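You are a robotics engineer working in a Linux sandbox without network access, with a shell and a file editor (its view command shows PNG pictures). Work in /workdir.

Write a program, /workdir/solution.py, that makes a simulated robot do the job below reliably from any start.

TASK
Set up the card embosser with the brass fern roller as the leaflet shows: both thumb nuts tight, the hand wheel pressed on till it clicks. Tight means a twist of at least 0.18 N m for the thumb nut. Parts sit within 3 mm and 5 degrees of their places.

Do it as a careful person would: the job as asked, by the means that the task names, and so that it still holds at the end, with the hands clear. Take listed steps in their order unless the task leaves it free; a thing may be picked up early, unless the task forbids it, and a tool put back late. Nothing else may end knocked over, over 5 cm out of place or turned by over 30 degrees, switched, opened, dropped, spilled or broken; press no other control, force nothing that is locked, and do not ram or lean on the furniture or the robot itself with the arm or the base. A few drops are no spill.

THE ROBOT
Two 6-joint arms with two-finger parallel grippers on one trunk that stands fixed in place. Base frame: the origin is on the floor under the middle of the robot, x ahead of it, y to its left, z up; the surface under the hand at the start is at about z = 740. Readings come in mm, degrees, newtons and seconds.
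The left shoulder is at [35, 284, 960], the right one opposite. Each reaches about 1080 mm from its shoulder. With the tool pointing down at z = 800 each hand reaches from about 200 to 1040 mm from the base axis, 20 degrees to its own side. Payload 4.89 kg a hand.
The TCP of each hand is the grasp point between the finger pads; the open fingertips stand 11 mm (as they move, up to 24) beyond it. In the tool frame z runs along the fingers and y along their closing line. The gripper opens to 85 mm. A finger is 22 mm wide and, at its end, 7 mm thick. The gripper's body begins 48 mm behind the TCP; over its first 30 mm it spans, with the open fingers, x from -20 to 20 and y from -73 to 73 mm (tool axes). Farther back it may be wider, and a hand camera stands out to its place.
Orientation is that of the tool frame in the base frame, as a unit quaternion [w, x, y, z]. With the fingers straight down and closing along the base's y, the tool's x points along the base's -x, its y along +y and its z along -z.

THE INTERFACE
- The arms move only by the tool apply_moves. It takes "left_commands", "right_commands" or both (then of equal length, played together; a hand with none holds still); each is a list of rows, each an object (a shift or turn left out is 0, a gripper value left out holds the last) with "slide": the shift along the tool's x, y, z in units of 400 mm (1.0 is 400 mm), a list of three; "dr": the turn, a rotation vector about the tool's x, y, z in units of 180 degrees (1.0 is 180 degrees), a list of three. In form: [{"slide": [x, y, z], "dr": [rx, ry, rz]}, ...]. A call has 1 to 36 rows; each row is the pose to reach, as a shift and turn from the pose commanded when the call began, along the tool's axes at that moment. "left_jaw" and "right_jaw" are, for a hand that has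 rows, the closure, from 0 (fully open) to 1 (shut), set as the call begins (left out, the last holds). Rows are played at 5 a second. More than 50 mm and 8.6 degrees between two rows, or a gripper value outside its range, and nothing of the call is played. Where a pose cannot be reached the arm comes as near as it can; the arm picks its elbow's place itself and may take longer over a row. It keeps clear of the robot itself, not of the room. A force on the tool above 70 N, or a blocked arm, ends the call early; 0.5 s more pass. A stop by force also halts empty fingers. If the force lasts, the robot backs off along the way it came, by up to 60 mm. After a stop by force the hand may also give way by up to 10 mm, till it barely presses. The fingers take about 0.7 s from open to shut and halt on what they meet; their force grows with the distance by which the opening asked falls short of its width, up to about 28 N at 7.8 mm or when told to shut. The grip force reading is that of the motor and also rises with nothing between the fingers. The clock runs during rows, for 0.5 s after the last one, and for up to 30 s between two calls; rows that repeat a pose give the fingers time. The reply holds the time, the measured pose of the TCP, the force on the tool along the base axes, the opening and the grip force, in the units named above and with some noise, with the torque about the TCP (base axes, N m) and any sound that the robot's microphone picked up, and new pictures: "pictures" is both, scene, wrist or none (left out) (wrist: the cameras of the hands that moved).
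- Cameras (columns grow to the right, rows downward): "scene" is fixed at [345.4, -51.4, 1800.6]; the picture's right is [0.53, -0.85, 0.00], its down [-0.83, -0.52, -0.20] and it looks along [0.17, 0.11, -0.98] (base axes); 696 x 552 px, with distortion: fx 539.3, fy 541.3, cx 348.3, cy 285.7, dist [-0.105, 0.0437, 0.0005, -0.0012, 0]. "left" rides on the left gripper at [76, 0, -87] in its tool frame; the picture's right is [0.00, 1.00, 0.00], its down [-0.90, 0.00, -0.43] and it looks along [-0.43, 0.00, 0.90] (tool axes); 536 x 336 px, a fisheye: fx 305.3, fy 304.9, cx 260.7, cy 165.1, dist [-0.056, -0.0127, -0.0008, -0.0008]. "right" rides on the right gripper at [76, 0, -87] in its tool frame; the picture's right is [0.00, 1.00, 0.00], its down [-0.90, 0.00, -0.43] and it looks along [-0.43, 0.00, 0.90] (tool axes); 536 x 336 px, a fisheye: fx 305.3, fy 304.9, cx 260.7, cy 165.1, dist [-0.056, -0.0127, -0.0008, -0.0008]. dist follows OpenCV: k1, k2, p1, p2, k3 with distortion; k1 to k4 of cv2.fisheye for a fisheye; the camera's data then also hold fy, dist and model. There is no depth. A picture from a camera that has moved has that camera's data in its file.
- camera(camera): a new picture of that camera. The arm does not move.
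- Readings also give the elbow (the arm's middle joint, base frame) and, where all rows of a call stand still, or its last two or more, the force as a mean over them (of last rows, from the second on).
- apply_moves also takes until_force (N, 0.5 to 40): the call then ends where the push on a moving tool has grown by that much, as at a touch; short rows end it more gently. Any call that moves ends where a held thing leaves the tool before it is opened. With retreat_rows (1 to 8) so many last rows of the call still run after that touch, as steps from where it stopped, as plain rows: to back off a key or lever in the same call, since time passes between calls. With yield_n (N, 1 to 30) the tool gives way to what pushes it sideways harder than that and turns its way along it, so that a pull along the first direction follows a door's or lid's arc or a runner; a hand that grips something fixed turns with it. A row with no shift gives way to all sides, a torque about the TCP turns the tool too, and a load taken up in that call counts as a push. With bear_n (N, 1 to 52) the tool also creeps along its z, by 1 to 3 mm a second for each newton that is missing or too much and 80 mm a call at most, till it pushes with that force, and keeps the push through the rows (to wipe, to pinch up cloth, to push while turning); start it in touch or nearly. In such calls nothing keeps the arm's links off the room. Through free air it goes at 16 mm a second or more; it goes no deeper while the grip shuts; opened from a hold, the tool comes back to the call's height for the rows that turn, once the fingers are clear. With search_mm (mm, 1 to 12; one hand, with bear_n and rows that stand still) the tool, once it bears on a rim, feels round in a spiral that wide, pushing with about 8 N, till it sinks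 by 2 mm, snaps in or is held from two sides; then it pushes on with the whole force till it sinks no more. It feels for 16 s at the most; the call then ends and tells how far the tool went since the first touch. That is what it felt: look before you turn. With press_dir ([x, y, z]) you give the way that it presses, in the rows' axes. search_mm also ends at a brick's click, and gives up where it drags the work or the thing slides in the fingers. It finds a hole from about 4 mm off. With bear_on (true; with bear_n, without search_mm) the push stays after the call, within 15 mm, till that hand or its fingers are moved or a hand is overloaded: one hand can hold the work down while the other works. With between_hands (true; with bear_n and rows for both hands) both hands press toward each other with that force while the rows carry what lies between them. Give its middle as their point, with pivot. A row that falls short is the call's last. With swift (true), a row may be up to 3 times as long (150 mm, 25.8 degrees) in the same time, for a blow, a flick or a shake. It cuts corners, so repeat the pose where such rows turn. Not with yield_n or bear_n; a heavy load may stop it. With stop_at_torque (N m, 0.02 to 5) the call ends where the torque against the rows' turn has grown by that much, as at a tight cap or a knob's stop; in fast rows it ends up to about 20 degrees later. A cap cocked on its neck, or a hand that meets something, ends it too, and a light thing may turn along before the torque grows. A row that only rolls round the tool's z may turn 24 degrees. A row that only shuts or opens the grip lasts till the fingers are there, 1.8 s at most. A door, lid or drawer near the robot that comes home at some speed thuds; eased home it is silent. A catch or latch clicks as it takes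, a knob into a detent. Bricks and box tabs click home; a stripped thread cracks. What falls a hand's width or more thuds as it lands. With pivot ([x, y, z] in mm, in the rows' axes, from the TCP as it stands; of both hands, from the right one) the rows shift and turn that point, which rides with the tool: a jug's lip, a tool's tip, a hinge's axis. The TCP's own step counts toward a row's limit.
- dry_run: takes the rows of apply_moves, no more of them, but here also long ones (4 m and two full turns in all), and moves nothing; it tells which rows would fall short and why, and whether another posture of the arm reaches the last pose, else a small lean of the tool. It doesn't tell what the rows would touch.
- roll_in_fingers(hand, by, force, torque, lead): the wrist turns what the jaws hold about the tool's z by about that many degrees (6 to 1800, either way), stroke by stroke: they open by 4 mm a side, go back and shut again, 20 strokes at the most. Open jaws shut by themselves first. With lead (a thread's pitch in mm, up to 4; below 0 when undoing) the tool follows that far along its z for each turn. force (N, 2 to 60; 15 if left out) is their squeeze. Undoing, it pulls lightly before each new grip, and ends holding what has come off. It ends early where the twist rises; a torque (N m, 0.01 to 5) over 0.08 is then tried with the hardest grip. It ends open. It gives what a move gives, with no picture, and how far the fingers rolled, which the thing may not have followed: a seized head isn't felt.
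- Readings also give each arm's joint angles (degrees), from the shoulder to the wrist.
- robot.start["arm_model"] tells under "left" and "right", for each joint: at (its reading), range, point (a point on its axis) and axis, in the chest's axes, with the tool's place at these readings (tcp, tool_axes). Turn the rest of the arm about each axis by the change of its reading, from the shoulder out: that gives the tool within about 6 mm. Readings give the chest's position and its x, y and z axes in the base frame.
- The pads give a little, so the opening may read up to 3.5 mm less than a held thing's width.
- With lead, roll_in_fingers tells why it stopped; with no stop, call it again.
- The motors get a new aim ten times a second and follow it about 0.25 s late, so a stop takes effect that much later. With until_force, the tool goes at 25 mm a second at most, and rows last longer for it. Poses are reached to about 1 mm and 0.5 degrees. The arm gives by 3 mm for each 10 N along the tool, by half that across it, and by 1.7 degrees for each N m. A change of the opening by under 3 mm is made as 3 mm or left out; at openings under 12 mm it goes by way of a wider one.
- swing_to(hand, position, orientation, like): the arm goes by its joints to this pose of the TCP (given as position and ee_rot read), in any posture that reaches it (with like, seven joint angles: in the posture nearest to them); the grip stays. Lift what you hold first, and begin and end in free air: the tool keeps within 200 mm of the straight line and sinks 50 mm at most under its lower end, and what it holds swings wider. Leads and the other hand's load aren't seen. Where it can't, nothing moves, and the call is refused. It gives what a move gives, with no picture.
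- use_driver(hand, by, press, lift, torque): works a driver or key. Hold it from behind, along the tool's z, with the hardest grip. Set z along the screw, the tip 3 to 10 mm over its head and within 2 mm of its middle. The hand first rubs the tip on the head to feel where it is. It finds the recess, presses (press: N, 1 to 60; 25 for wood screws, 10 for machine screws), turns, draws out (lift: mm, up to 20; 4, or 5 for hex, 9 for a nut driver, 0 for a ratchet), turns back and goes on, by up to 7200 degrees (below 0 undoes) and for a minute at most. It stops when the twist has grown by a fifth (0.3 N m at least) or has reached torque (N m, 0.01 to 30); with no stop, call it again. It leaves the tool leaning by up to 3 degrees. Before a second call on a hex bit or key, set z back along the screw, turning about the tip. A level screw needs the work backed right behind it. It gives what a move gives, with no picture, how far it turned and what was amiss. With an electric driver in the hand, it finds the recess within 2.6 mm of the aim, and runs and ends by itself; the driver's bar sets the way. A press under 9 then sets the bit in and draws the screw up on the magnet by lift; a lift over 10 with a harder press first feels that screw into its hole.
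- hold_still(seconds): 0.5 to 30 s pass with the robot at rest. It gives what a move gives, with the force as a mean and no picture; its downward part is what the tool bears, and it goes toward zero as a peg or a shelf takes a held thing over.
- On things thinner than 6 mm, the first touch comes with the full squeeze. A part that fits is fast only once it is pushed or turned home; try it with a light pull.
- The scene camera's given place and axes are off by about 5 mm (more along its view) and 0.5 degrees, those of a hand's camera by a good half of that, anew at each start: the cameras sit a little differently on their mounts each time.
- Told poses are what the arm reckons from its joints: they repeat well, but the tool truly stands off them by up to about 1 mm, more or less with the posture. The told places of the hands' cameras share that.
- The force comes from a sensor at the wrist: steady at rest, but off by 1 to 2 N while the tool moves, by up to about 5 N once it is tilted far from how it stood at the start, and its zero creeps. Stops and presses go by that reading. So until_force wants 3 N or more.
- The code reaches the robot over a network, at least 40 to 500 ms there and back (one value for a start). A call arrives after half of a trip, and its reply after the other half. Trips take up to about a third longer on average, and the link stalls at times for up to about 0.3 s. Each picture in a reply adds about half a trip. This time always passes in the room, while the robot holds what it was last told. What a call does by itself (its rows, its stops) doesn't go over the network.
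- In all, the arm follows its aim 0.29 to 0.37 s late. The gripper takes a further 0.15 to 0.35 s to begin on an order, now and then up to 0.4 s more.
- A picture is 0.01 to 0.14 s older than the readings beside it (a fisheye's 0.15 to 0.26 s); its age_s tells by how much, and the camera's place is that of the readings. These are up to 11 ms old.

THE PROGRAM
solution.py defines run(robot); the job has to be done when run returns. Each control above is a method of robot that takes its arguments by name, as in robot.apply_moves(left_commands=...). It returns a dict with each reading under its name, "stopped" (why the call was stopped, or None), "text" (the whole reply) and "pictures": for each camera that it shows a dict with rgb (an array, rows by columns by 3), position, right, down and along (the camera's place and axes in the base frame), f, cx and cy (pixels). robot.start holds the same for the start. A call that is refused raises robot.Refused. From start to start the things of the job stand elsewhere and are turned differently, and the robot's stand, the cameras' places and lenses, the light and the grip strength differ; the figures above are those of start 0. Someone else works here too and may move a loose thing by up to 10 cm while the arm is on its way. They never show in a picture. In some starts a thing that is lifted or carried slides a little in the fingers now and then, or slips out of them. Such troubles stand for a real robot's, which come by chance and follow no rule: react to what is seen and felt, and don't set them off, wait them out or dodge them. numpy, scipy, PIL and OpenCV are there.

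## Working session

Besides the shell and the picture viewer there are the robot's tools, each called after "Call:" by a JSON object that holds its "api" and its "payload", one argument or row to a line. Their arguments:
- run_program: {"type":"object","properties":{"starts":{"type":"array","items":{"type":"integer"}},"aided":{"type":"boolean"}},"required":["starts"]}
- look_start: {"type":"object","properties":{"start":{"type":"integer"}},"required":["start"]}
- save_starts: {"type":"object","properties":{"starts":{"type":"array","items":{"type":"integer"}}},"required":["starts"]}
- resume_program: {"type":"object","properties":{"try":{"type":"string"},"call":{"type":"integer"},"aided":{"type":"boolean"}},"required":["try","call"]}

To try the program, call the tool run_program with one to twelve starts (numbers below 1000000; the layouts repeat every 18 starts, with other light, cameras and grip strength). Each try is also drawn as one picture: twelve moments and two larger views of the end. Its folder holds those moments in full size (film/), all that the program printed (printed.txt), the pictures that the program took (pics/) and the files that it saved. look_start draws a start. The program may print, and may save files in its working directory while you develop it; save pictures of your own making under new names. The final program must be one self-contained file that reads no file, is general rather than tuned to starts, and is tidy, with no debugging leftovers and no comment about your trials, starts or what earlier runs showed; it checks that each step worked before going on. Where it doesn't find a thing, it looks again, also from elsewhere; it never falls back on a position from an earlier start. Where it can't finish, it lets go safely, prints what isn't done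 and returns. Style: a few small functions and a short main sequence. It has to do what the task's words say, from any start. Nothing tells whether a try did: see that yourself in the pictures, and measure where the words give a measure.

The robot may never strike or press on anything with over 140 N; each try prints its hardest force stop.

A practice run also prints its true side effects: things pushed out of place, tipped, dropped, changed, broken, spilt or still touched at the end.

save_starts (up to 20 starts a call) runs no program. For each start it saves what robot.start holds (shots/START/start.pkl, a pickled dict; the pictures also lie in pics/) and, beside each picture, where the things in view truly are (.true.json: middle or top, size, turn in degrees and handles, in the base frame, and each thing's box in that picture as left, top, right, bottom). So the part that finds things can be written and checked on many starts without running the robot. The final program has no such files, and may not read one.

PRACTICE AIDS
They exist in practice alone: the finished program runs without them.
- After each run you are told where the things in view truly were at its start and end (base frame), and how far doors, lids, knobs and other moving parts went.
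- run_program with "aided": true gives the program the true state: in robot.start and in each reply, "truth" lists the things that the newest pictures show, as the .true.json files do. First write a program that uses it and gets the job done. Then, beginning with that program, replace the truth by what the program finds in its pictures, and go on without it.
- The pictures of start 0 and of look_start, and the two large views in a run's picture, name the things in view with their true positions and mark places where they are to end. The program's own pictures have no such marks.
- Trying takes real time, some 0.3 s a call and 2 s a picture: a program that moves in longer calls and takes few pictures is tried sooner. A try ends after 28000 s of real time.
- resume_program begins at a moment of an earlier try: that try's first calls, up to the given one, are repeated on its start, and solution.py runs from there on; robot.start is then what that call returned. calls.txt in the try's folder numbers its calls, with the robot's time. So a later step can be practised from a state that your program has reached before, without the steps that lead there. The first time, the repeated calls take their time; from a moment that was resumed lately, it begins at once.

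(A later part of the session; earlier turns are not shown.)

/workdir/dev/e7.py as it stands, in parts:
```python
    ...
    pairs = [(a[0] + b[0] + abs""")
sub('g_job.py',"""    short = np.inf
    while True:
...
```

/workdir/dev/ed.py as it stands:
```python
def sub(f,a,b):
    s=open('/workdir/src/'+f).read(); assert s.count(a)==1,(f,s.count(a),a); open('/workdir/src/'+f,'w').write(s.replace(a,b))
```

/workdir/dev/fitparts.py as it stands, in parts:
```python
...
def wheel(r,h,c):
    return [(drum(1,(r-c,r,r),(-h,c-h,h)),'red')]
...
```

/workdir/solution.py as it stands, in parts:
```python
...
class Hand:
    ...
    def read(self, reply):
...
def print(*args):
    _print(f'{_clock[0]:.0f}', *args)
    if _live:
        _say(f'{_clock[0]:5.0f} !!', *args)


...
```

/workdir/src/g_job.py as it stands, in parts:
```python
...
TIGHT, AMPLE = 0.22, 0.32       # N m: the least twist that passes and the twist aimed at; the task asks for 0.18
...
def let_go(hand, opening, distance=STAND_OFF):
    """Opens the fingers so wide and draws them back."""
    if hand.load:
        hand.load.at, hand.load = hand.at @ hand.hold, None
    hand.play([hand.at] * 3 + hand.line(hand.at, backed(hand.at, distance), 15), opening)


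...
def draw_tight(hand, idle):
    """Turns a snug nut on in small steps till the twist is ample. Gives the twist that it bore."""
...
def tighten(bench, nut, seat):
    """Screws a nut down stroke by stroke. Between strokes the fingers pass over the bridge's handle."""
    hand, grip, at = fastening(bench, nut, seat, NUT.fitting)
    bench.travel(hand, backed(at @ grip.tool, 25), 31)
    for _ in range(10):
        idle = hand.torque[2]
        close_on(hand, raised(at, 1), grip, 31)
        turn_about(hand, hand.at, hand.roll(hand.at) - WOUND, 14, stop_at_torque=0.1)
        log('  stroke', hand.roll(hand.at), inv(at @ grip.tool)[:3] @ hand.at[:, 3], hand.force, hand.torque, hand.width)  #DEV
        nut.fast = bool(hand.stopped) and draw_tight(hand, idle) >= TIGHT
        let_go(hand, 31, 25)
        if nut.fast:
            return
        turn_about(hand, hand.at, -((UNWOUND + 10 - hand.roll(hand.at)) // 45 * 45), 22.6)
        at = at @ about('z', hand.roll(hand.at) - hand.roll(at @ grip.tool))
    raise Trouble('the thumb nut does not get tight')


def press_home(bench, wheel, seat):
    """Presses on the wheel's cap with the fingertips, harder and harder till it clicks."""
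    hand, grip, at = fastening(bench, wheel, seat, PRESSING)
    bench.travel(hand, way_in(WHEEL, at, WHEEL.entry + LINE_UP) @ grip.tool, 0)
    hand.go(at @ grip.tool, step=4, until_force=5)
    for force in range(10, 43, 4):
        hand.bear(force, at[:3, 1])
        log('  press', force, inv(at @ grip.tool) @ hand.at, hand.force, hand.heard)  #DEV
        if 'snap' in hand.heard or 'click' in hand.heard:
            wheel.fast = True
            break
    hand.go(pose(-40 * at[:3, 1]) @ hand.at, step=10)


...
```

Call:
{"api": "run_program", "payload": {
  "starts": [217,218,219,220,222,224]
}}

```text
start 217: the program ran to its end; ended at 868 s after 324 calls; force stops 0; side effects: none; picture: runs/043_start217/film.png
truly, at the start (base frame, mm): rubber roller middle [593.0, 364.0, 772.0], turned 5.0 degrees; fern roller middle [664.0, 378.0, 772.0], turned 5.0 degrees; pressure block middle [598.0, 72.0, 752.0], turned -75.0 degrees; pressure block middle [768.0, -104.0, 752.0], turned 53.0 degrees; bridge plate middle [674.0, -153.0, 755.0], turned 82.0 degrees; thumb nut middle [610.0, -22.0, 747.0], turned 121.0 degrees; thumb nut middle [604.0, -324.0, 747.0], turned -116.0 degrees; hand wheel middle [846.0, -271.0, 772.0], turned 141.0 degrees; ribbed roller middle [736.0, 384.0, 772.0], turned 5.0 degrees; roller cradle middle [665.0, 378.0, 757.0], turned -85.0 degrees; embosser leaflet middle [908.0, 65.0, 873.0], turned -89.0 degrees
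truly, at the end (base frame, mm): rubber roller middle [735.0, 67.0, 784.0], turned 0.0 degrees; fern roller middle [735.0, 74.0, 820.0], turned 0.0 degrees; pressure block middle [735.0, 20.0, 842.0], turned 90.0 degrees; bridge plate middle [734.0, 74.0, 870.0], turned 90.0 degrees; thumb nut middle [755.0, 130.0, 870.0], turned -117.0 degrees; thumb nut middle [715.0, 20.0, 870.0], turned -28.0 degrees; hand wheel middle [735.0, -2.0, 784.0], turned 0.0 degrees; roller cradle middle [664.0, 378.0, 757.0], turned -85.0 degrees; yellow t-shirt middle [633.0, -646.0, 762.0], its own corners (two of the hem, then the upper outer ends) [[614.0, -698.0, 743.0], [632.0, -639.0, 742.0], [700.0, -667.0, 741.0], [521.0, -596.0, 741.0]], the middle of its top edge [641.0, -589.0, 742.0], 22% lying open; gift tray middle [605.0, 670.0, 760.0], turned -90.0 degrees; ribbed roller middle [735.0, 384.0, 772.0], turned 5.0 degrees
285 Trying again: EXP dropped pressure block at [-0. -0.  0.].
345 Trying again: EXP dropped bridge plate at [ 0. -0.  0.].
402 Trying again: EXP dropped thumb nut at [-0.  0.  0.].
604 Trying again: EXP dropped thumb nut at [ 0. -0.  0.].
861 The embosser is set up.

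start 218: the program ran to its end; ended at 931 s after 243 calls; force stops 0; side effects: none; picture: runs/043_start218/film.png
truly, at the start (base frame, mm): rubber roller middle [687.0, 367.0, 772.0], turned 6.0 degrees; fern roller middle [758.0, 383.0, 772.0], turned 6.0 degrees; pressure block middle [684.0, 10.0, 752.0], turned -73.0 degrees; pressure block middle [697.0, -180.0, 752.0], turned -99.0 degrees; bridge plate middle [746.0, -367.0, 755.0], turned -169.0 degrees; thumb nut middle [835.0, -263.0, 747.0], turned -141.0 degrees; thumb nut middle [816.0, -42.0, 747.0], turned -48.0 degrees; hand wheel middle [964.0, -249.0, 772.0], turned -169.0 degrees
truly, at the end (base frame, mm): rubber roller middle [785.0, 67.0, 784.0], turned 0.0 degrees; fern roller middle [785.0, 75.0, 820.0], turned 0.0 degrees; pressure block middle [785.0, 130.0, 842.0], turned -90.0 degrees; pressure block middle [785.0, 20.0, 842.0], turned -90.0 degrees; bridge plate middle [785.0, 75.0, 870.0], turned -91.0 degrees; thumb nut middle [835.0, -263.0, 747.0], turned -141.0 degrees; thumb nut middle [847.0, 125.0, 750.0], turned 167.0 degrees; hand wheel middle [964.0, -249.0, 772.0], turned -169.0 degrees; yellow t-shirt middle [683.0, -646.0, 762.0], its own corners (two of the hem, then the upper outer ends) [[664.0, -698.0, 743.0], [682.0, -639.0, 742.0], [750.0, -667.0, 741.0], [571.0, -596.0, 741.0]], the middle of its top edge [691.0, -589.0, 742.0], 22% lying open; gift tray middle [655.0, 670.0, 760.0], turned -90.0 degrees
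228 Trying again: the pressure block slipped out of the fingers.
327 Trying again: EXP dropped pressure block at [-0. -0.  0.].
390 Trying again: EXP dropped bridge plate at [-3. -0.  0.].
477 Trying again: EXP dropped thumb nut at [-0.  0.  0.].
519 Trying again: no hand can take the thumb nut where it lies.
563 Trying again: no hand can take the thumb nut where it lies.
604 Trying again: no hand can take the thumb nut where it lies.
657 Trying again: no hand can take the thumb nut where it lies.
696 Trying again: no hand can take the thumb nut where it lies.
735 Trying again: no hand can take the thumb nut where it lies.
774 Trying again: no hand can take the thumb nut where it lies.
808 Trying again: no hand can take the thumb nut where it lies.
895 Trying again: no hand can take the thumb nut where it lies.
895 Stopped: the thumb nut could not be fitted. Not fitted: thumb nut, thumb nut, hand wheel

start 219: the program ran to its end; ended at 757 s after 235 calls; force stops 0; side effects: none; picture: runs/043_start219/film.png
truly, at the start (base frame, mm): rubber roller middle [690.0, 469.0, 772.0], turned 2.0 degrees; fern roller middle [761.0, 480.0, 772.0], turned 2.0 degrees; pressure block middle [1030.0, -129.0, 752.0], turned 71.0 degrees; pressure block middle [853.0, -165.0, 752.0], turned 0.0 degrees; bridge plate middle [738.0, -35.0, 755.0], turned 27.0 degrees; thumb nut middle [1054.0, -214.0, 747.0], turned -124.0 degrees; thumb nut middle [714.0, 135.0, 747.0], turned -175.0 degrees; hand wheel middle [919.0, -242.0, 772.0], turned -152.0 degrees; roller cradle middle [762.0, 480.0, 757.0], turned -88.0 degrees; ribbed roller middle [833.0, 483.0, 772.0], turned 2.0 degrees
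truly, at the end (base frame, mm): rubber roller middle [835.0, 116.0, 784.0], turned 0.0 degrees; fern roller middle [835.0, 125.0, 820.0], turned 0.0 degrees; pressure block middle [835.0, 180.0, 842.0], turned -90.0 degrees; bridge plate middle [835.0, 125.0, 870.0], turned -89.0 degrees; thumb nut middle [1054.0, -214.0, 747.0], turned -124.0 degrees; thumb nut middle [910.0, 133.0, 750.0], turned -103.0 degrees; hand wheel middle [919.0, -242.0, 772.0], turned -152.0 degrees; yellow t-shirt middle [733.0, -596.0, 762.0], its own corners (two of the hem, then the upper outer ends) [[714.0, -648.0, 743.0], [732.0, -589.0, 742.0], [800.0, -617.0, 741.0], [621.0, -546.0, 741.0]], the middle of its top edge [741.0, -539.0, 742.0], 22% lying open; roller cradle middle [762.0, 480.0, 757.0], turned -88.0 degrees
336 Trying again: EXP dropped pressure block at [ 0. -0.  0.].
391 Trying again: EXP dropped bridge plate at [-0. -0.  0.].
438 Trying again: EXP dropped thumb nut at [1. 3. 0.].
484 Trying again: no hand can take the thumb nut where it lies.
517 Trying again: no hand can take the thumb nut where it lies.
548 Trying again: no hand can take the thumb nut where it lies.
582 Trying again: no hand can take the thumb nut where it lies.
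611 Trying again: no hand can take the thumb nut where it lies.
642 Trying again: no hand can take the thumb nut where it lies.
673 Trying again: no hand can take the thumb nut where it lies.
705 Trying again: no hand can take the thumb nut where it lies.
734 Trying again: no hand can take the thumb nut where it lies.
734 Stopped: the thumb nut could not be fitted. Not fitted: thumb nut, thumb nut, hand wheel

start 220: the program ran to its end; ended at 1227 s after 434 calls; force stops 0; side effects: none; picture: runs/043_start220/film.png
truly, at the start (base frame, mm): rubber roller middle [678.0, 262.0, 772.0], turned -23.0 degrees; fern roller middle [748.0, 243.0, 772.0], turned -23.0 degrees; pressure block middle [713.0, -301.0, 752.0], turned -124.0 degrees; pressure block middle [688.0, -107.0, 752.0], turned 60.0 degrees; bridge plate middle [858.0, -359.0, 755.0], turned 64.0 degrees; thumb nut middle [627.0, -79.0, 747.0], turned 111.0 degrees; thumb nut middle [1015.0, -283.0, 747.0], turned -95.0 degrees; hand wheel middle [963.0, -350.0, 772.0], turned -175.0 degrees
truly, at the end (base frame, mm): rubber roller middle [785.0, -33.0, 784.0], turned 0.0 degrees; fern roller middle [785.0, -25.0, 820.0], turned 0.0 degrees; pressure block middle [785.0, -80.0, 842.0], turned -90.0 degrees; pressure block middle [785.0, 30.0, 842.0], turned 90.0 degrees; bridge plate middle [785.0, -25.0, 870.0], turned 90.0 degrees; thumb nut middle [805.0, 30.0, 870.0], turned -118.0 degrees; thumb nut middle [765.0, -80.0, 870.0], turned -68.0 degrees; hand wheel middle [785.0, -102.0, 784.0], turned 180.0 degrees; gift tray middle [655.0, 570.0, 760.0], turned -90.0 degrees
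241 Trying again: the pressure block is no longer where it was.
353 Trying again: the pressure block slipped out of the fingers.
399 Trying again: EXP dropped pressure block at [-0. -0.  0.].
450 Trying again: EXP dropped bridge plate at [ 0. -0.  0.].
530 Trying again: EXP dropped thumb nut at [0. 0. 0.].
776 Trying again: the thumb nut slipped out of the fingers.
837 Trying again: EXP dropped thumb nut at [ -7. -11.   0.].
1221 The embosser is set up.

start 222: the program ran to its end; ended at 1336 s after 536 calls; force stops 0; side effects: none; picture: runs/043_start222/film.png
truly, at the start (base frame, mm): rubber roller middle [766.0, 432.0, 772.0], turned 5.0 degrees; fern roller middle [837.0, 447.0, 772.0], turned 5.0 degrees; pressure block middle [799.0, -269.0, 752.0], turned 29.0 degrees; pressure block middle [1052.0, -126.0, 752.0], turned -174.0 degrees; bridge plate middle [734.0, -66.0, 755.0], turned -129.0 degrees; thumb nut middle [775.0, 213.0, 747.0], turned 82.0 degrees; thumb nut middle [866.0, -208.0, 747.0], turned -52.0 degrees; hand wheel middle [900.0, -116.0, 772.0], turned 167.0 degrees; roller cradle middle [838.0, 447.0, 757.0], turned -85.0 degrees
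truly, at the end (base frame, mm): rubber roller middle [835.0, 117.0, 784.0], turned 0.0 degrees; fern roller middle [835.0, 125.0, 820.0], turned 0.0 degrees; pressure block middle [835.0, 70.0, 842.0], turned 90.0 degrees; pressure block middle [835.0, 180.0, 842.0], turned -90.0 degrees; bridge plate middle [835.0, 124.0, 870.0], turned 90.0 degrees; thumb nut middle [855.0, 180.0, 870.0], turned 69.0 degrees; thumb nut middle [815.0, 70.0, 870.0], turned -161.0 degrees; hand wheel middle [835.0, 48.0, 784.0], turned -180.0 degrees; yellow t-shirt middle [733.0, -596.0, 762.0], its own corners (two of the hem, then the upper outer ends) [[714.0, -648.0, 743.0], [732.0, -589.0, 742.0], [800.0, -617.0, 741.0], [621.0, -546.0, 741.0]], the middle of its top edge [741.0, -539.0, 742.0], 22% lying open
263 Trying again: the pressure block slipped out of the fingers.
359 Trying again: EXP dropped pressure block at [-6. -0.  0.].
438 Trying again: the pressure block slipped out of the fingers.
596 Trying again: EXP dropped bridge plate at [ 0. -0.  0.].
687 Trying again: the thumb nut slipped out of the fingers.
726 Trying again: EXP dropped thumb nut at [-0.  0.  0.].
943 Trying again: EXP dropped thumb nut at [ -1. -15.   0.].
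986 Trying again: the thumb nut slipped out of the fingers.
1330 The embosser is set up.

start 224: the program ran to its end; ended at 1194 s after 470 calls; force stops 0; side effects: none; picture: runs/043_start224/film.png
truly, at the start (base frame, mm): rubber roller middle [733.0, 333.0, 772.0], turned -2.0 degrees; fern roller middle [805.0, 340.0, 772.0], turned -2.0 degrees; pressure block middle [682.0, -117.0, 752.0], turned -172.0 degrees; pressure block middle [764.0, -328.0, 752.0], turned 9.0 degrees; bridge plate middle [771.0, -218.0, 755.0], turned -98.0 degrees; thumb nut middle [955.0, -424.0, 747.0], turned -139.0 degrees; thumb nut middle [871.0, -368.0, 747.0], turned -11.0 degrees; hand wheel middle [1029.0, -285.0, 772.0], turned -168.0 degrees
truly, at the end (base frame, mm): rubber roller middle [785.0, -33.0, 784.0], turned 0.0 degrees; fern roller middle [785.0, -25.0, 820.0], turned 0.0 degrees; pressure block middle [785.0, 30.0, 842.0], turned 90.0 degrees; bridge plate middle [785.0, -25.0, 870.0], turned -90.0 degrees; thumb nut middle [765.0, -80.0, 870.0], turned 60.0 degrees; thumb nut middle [805.0, 30.0, 870.0], turned -79.0 degrees; hand wheel middle [785.0, -102.0, 784.0], turned -180.0 degrees; gift tray middle [655.0, 570.0, 760.0], turned -90.0 degrees
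287 Trying again: EXP dropped pressure block at [-4. -8.  0.].
456 Trying again: EXP dropped bridge plate at [  1. -15.   0.].
568 Trying again: EXP dropped thumb nut at [-3. 11.  0.].
809 Trying again: EXP dropped thumb nut at [ -2. -12.   0.].
1187 The embosser is set up.
```

```bash
cd /workdir; grep -n -A12 "EXP dropped thumb" runs/043_start218/log.txt | cut -c1-260 | head -30; grep -n -A8 "EXP dropped thumb" runs/043_start219/log.txt | cut -c1-260 | head -20; grep leaflet runs/043_start21[89]/log.txt; cat dev/stat_slip.py; python3 dev/stat_slip.py | tail -70
```

```text
74:  477 !! Trying again: EXP dropped thumb nut at [-0.  0.  0.].
75-  479    stopped: None thud
76-  495 recognise thumb nut <806.2 129.9 868.4 | 0.0 -0.1 120.0> ((0.48, <848.1 121.8 755.5 | 180.0 0.0 0.0>))
77-   [k029_inspect]   508 recognise thumb nut <848.1 121.8 755.5 | 180.0 0.0 0.0> ((0.48, <848.7 123.4 740.5 | 0.0 0.0 0.0>), (0.31, <821.8 17.4 752.9 | 90.0 -0.9 -0.9>))
78-   [k030_inspect]   519 recognise thumb nut <848.7 123.4 740.5 | 0.0 0.0 0.0> ((0.46, <848.9 123.1 740.5 | 0.0 0.0 0.0>))
79-   [k031_inspect]   519 in seat? 129.61 0.00 <43.2 -6.9 -122.0 | 0.0 0.0 0.2>
80-  519 !! Trying again: no hand can take the thumb nut where it lies.
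81-  563 recognise thumb nut <848.9 123.1 740.5 | 0.0 0.0 0.0> ((0.59, <845.9 126.1 741.5 | 14.0 18.6 -2.0>))
82-   [k032_inspect]   563 in seat? 127.56 23.25 <40.3 -4.0 -121.0 | 13.9 18.6 -1.8>
83-  563 !! Trying again: no hand can take the thumb nut where it lies.
84-  604 recognise thumb nut <845.9 126.1 741.5 | 14.0 18.6 -2.0> ((0.59, <850.3 122.4 740.5 | 0.0 0.0 0.0>))
85-   [k033_inspect]   604 in seat? 130.13 0.00 <44.6 -7.6 -122.0 | 0.0 0.0 0.2>
86-  604 !! Trying again: no hand can take the thumb nut where it lies.
80:  438 !! Trying again: EXP dropped thumb nut at [1. 3. 0.].
81-  454 recognise thumb nut <856.6 182.4 868.3 | -0.3 -0.1 120.2> ((0.53, <900.6 126.6 752.9 | 43.0 99.7 99.7>))
82-   [k030_inspect]   468 recognise thumb nut <900.6 126.6 752.9 | 43.0 99.7 99.7> ((0.76, <914.9 133.6 743.9 | 33.8 -26.5 -89.9>))
83-   [k031_inspect]   484 recognise thumb nut <914.9 133.6 743.9 | 33.8 -26.5 -89.9> ((0.73, <915.1 133.8 743.7 | 33.7 -26.4 -88.7>))
84-   [k032_inspect]   484 in seat? 140.86 38.41 <60.1 -45.9 -118.8 | 33.7 -26.3 -88.7>
85-  484 !! Trying again: no hand can take the thumb nut where it lies.
86-  517 recognise thumb nut <915.1 133.8 743.7 | 33.7 -26.4 -88.7> ((0.76, <915.1 133.7 743.5 | 33.7 -27.1 -87.8>))
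87-   [k033_inspect]   517 in seat? 141.00 38.94 <60.2 -45.9 -119.0 | 33.7 -27.1 -87.8>
88-  517 !! Trying again: no hand can take the thumb nut where it lies.
runs/043_start218/log.txt:   17 leaflet 0.53 <861.3 65.9 740.0 | 0.0 0.0 2.8> (0.35, 0.39, 0.42, 0.53)
runs/043_start218/log.txt:   62 leaflet 0.69 <858.2 65.9 740.0 | 0.0 0.0 1.2> (0.63, 0.65, 0.67, 0.69)
runs/043_start219/log.txt:   18 leaflet 0.63 <920.9 167.1 740.0 | 0.0 0.0 -0.8> (0.50, 0.60, 0.60, 0.63)
runs/043_start219/log.txt:   55 leaflet 0.73 <918.8 168.7 740.0 | 0.0 0.0 0.0> (0.67, 0.69, 0.69, 0.73)
import glob,re,sys
for d in sorted(glob.glob('/workdir/runs/0[3-9]*_start*')):
    try: L=open(d+'/log.txt').read().split('\n')
    except: continue
    if d[14:17] in('027',): continue
    fr=[l for l in L if 'calibrated right' in l]
    if not fr: continue
    F=[float(v) for v in re.search(r'<([^|]*)',fr[0]).group(1).split()]
    for i,l in enumerate(L):
        if 'slipped out' in l:
            take=[x for x in L[:i] if ' take ' in x and 'tool' in x][-1]
            t=[float(v) for v in re.search(r'tool <([^|]*)',take).group(1).split()]
            rec=[x for x in L[i:] if 'recognise' in x and '((' in x][:1]
            row=re.search(r'row (\d+)',L[i-1]); 
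            g=[x for x in L[:i] if 'gripped' in x][-1].split()
            p=[float(v) for v in re.search(r'\(\([\d.]+, <([^>]*)>',rec[0]).group(1).replace('|','').split()] if rec else [0]*6
            print(d[14:],l.split('the ')[1][:10],'dt',int(l.split()[0])-int(g[0]),'from',[round(a-b) for a,b in zip(t[:2],F)],'to',[round(a-b) for a,b in zip(p[:3],F)],[round(a) for a in p[3:]])
031_start160 bridge pla dt 4 from [68, -335] to [65, -323, 0] [0, 0, 10]
031_start160 bridge pla dt 2 from [65, -323] to [64, -323, 0] [0, 0, 11]
031_start165 bridge pla dt 2 from [-97, -161] to [-97, -160, 0] [0, 0, -63]
031_start167 pressure b dt 5 from [-51, -197] to [-836, 74, -740] [0, 0, 0]
031_start168 thumb nut  dt 4 from [-59, 94] to [-71, 82, 0] [0, 0, 0]
031_start168 thumb nut  dt 4 from [31, -333] to [-30, -231, 0] [0, 0, 0]
032_start131 pressure b dt 7 from [-50, -197] to [-142, -64, 24] [179, 18, 0]
032_start167 pressure b dt 4 from [-50, -197] to [-4, -149, 0] [0, 0, 4]
032_start167 thumb nut  dt 9 from [-135, -99] to [-101, -1, 13] [45, -98, -98]
032_start176 thumb nut  dt 7 from [-124, 21] to [-64, 125, 0] [0, 0, 0]
032_start176 thumb nut  dt 6 from [-65, 125] to [-46, 134, 0] [0, 0, 0]
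033_start183 bridge pla dt 2 from [-97, -160] to [-97, -160, 0] [0, 0, -63]
033_start183 thumb nut  dt 7 from [-121, 10] to [-87, 127, 0] [0, 0, 0]
033_start189 thumb nut  dt 6 from [-129, -16] to [-112, 39, 0] [0, 0, 0]
033_start189 thumb nut  dt 2 from [-112, 39] to [-115, 34, 0] [0, 0, 0]
034_start191 thumb nut  dt 1 from [-30, -305] to [-29, -305, 0] [0, 0, 0]
034_start191 thumb nut  dt 6 from [-29, -305] to [-6, -169, 0] [0, 0, 0]
034_start191 thumb nut  dt 9 from [-6, -169] to [-17, -82, 4] [-8, -57, 160]
034_start195 pressure b dt 3 from [-76, 117] to [-79, 116, 0] [0, 0, 2]
034_start195 thumb nut  dt 5 from [-60, -179] to [-71, -221, 0] [0, 0, 0]
034_start196 thumb nut  dt 4 from [-52, -397] to [-32, -292, 0] [0, 0, 0]
034_start196 thumb nut  dt 1 from [-32, -292] to [-31, -292, 0] [0, 0, 0]
034_start196 thumb nut  dt 5 from [-31, -292] to [48, -189, 13] [12, -122, -122]
034_start196 thumb nut  dt 9 from [-19, -179] to [-16, -96, 0] [0, 0, 0]
041_start206 pressure b dt 5 from [-103, -92] to [-109, 18, 0] [0, 0, 69]
041_start206 thumb nut  dt 13 from [86, -344] to [-100, -40, 0] [0, 0, 0]
041_start206 thumb nut  dt 10 from [-102, -40] to [43, 94, 16] [180, 0, 0]
041_start206 thumb nut  dt 5 from [-20, 181] to [-13, 166, 0] [0, 0, 0]
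042_start216 pressure b dt 2 from [138, -330] to [139, -330, 0] [0, 0, -23]
042_start216 pressure b dt 5 from [139, -330] to [98, -315, 0] [0, 0, -23]
042_start223 pressure b dt 6 from [-68, -386] to [0, -127, 0] [0, 0, 1]
042_start223 pressure b dt 4 from [52, -269] to [41, -221, 24] [155, 91, 0]
042_start223 bridge pla dt 1 from [208, -381] to [208, -380, 0] [0, 0, -83]
042_start223 thumb nut  dt 13 from [-25, -253] to [20, 136, 0] [0, 0, 0]
042_start228 pressure b dt 4 from [-20, -140] to [-2, -153, 0] [0, 0, 10]
042_start228 thumb nut  dt 8 from [-19, 180] to [10, 137, 0] [0, 0, 0]
042_start228 thumb nut  dt 5 from [10, 137] to [12, 136, 0] [0, 0, 0]
042_start228 thumb nut  dt 9 from [-19, -179] to [-8, -149, 0] [0, 0, 0]
043_start218 pressure b dt 4 from [-101, -64] to [-99, 150, 0] [0, 0, 0]
043_start220 pressure b dt 5 from [-71, -276] to [-31, -206, 0] [0, 0, -15]
043_start220 thumb nut  dt 9 from [-20, -181] to [0, -168, 0] [0, 0, 0]
043_start222 pressure b dt 6 from [-20, -218] to [-109, 26, 0] [0, 0, -2]
043_start222 pressure b dt 6 from [-19, 180] to [87, -120, 11] [83, -42, -42]
043_start222 thumb nut  dt 10 from [-20, 179] to [11, 135, 0] [0, 0, 0]
043_start222 thumb nut  dt 2 from [24, -120] to [42, -121, 16] [180, 0, 0]
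```

View /workdir/runs/043_start219/film.png

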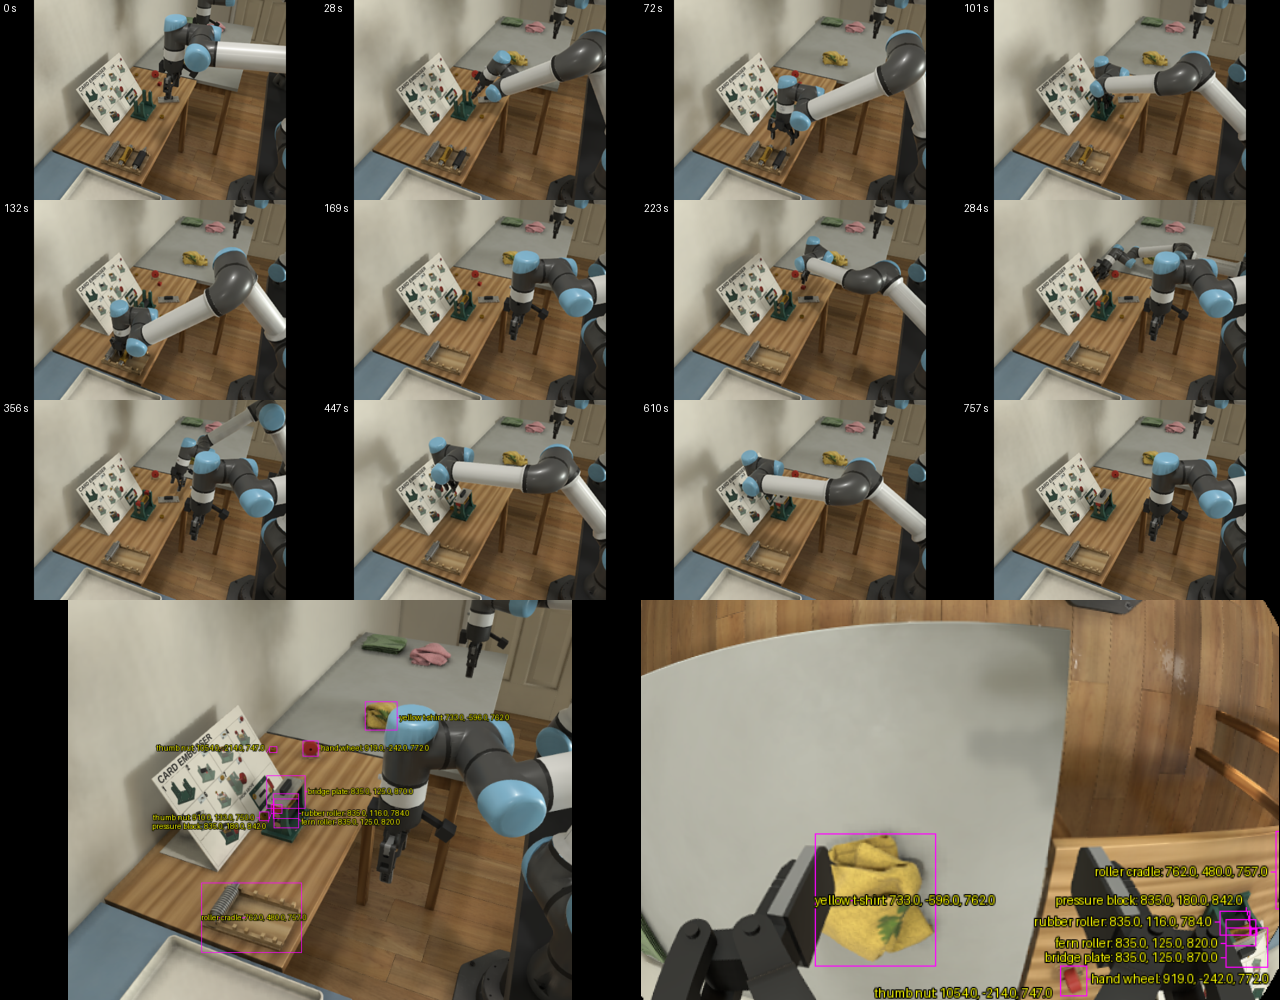

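```bash
cd /workdir/dev && python3 - <<'EOF'
from ed import sub
sub('g_job.py', '''        nut.fast = bool(hand.stopped) and draw_tight(hand, idle) >= TIGHT
        let_go(hand, 31, 25)
        if nut.fast:
            return
''', '''        twist = draw_tight(hand, idle) if hand.stopped else 0
        let_go(hand, 31, 25)
        if twist >= TIGHT:
            print(f'A thumb nut is tight at {twist:.2f} N m.')
            nut.fast = True
            return
''')
sub('g_job.py', '''            wheel.fast = True
''', '''            print(f'The hand wheel has clicked home under {force} N.')
            wheel.fast = True
''')
EOF
cd .. && rm -rf src_043 && cp -r src src_043 && ./build.sh final && awk 'length>120' solution.py; grep -n "log(\|keep(\|dump(\|DEV\|open(\|pickle\|truth" solution.py; python3 -m pyflakes solution.py 2>&1 | head; python3 - <<'EOF'
import ast,re,collections
src=open('/workdir/solution.py').read(); t=ast.parse(src)
names=collections.Counter(re.findall(r'[A-Za-z_]\w*',src))
for n in ast.walk(t):
    if isinstance(n,(ast.FunctionDef,ast.ClassDef)) and names[n.name]<2: print('unused',n.name)
    if isinstance(n,ast.Name) and isinstance(n.ctx,ast.Store) and names[n.id]<2: print('unused',n.id)
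    if isinstance(n,ast.alias) and names[n.asname or n.name]<2: print('unused',n.name)
print(sorted(((n.end_lineno-n.lineno+1,n.name) for n in ast.walk(t) if isinstance(n,ast.FunctionDef)),reverse=True)[:8])
EOF
md5sum solution.py
```

```text
1417 ../solution.py
315:    log = np.log(rgb + 6)
python3.13: No module named pyflakes
unused run
[(36, 'fit'), (29, 'recognise'), (26, 'edges_near'), (19, 'route'), (19, 'askew'), (17, 'tighten'), (17, 'resting'), (17, 'play')]
e89f5be0e3a51b942af5ee5f006a71c2  solution.py
```

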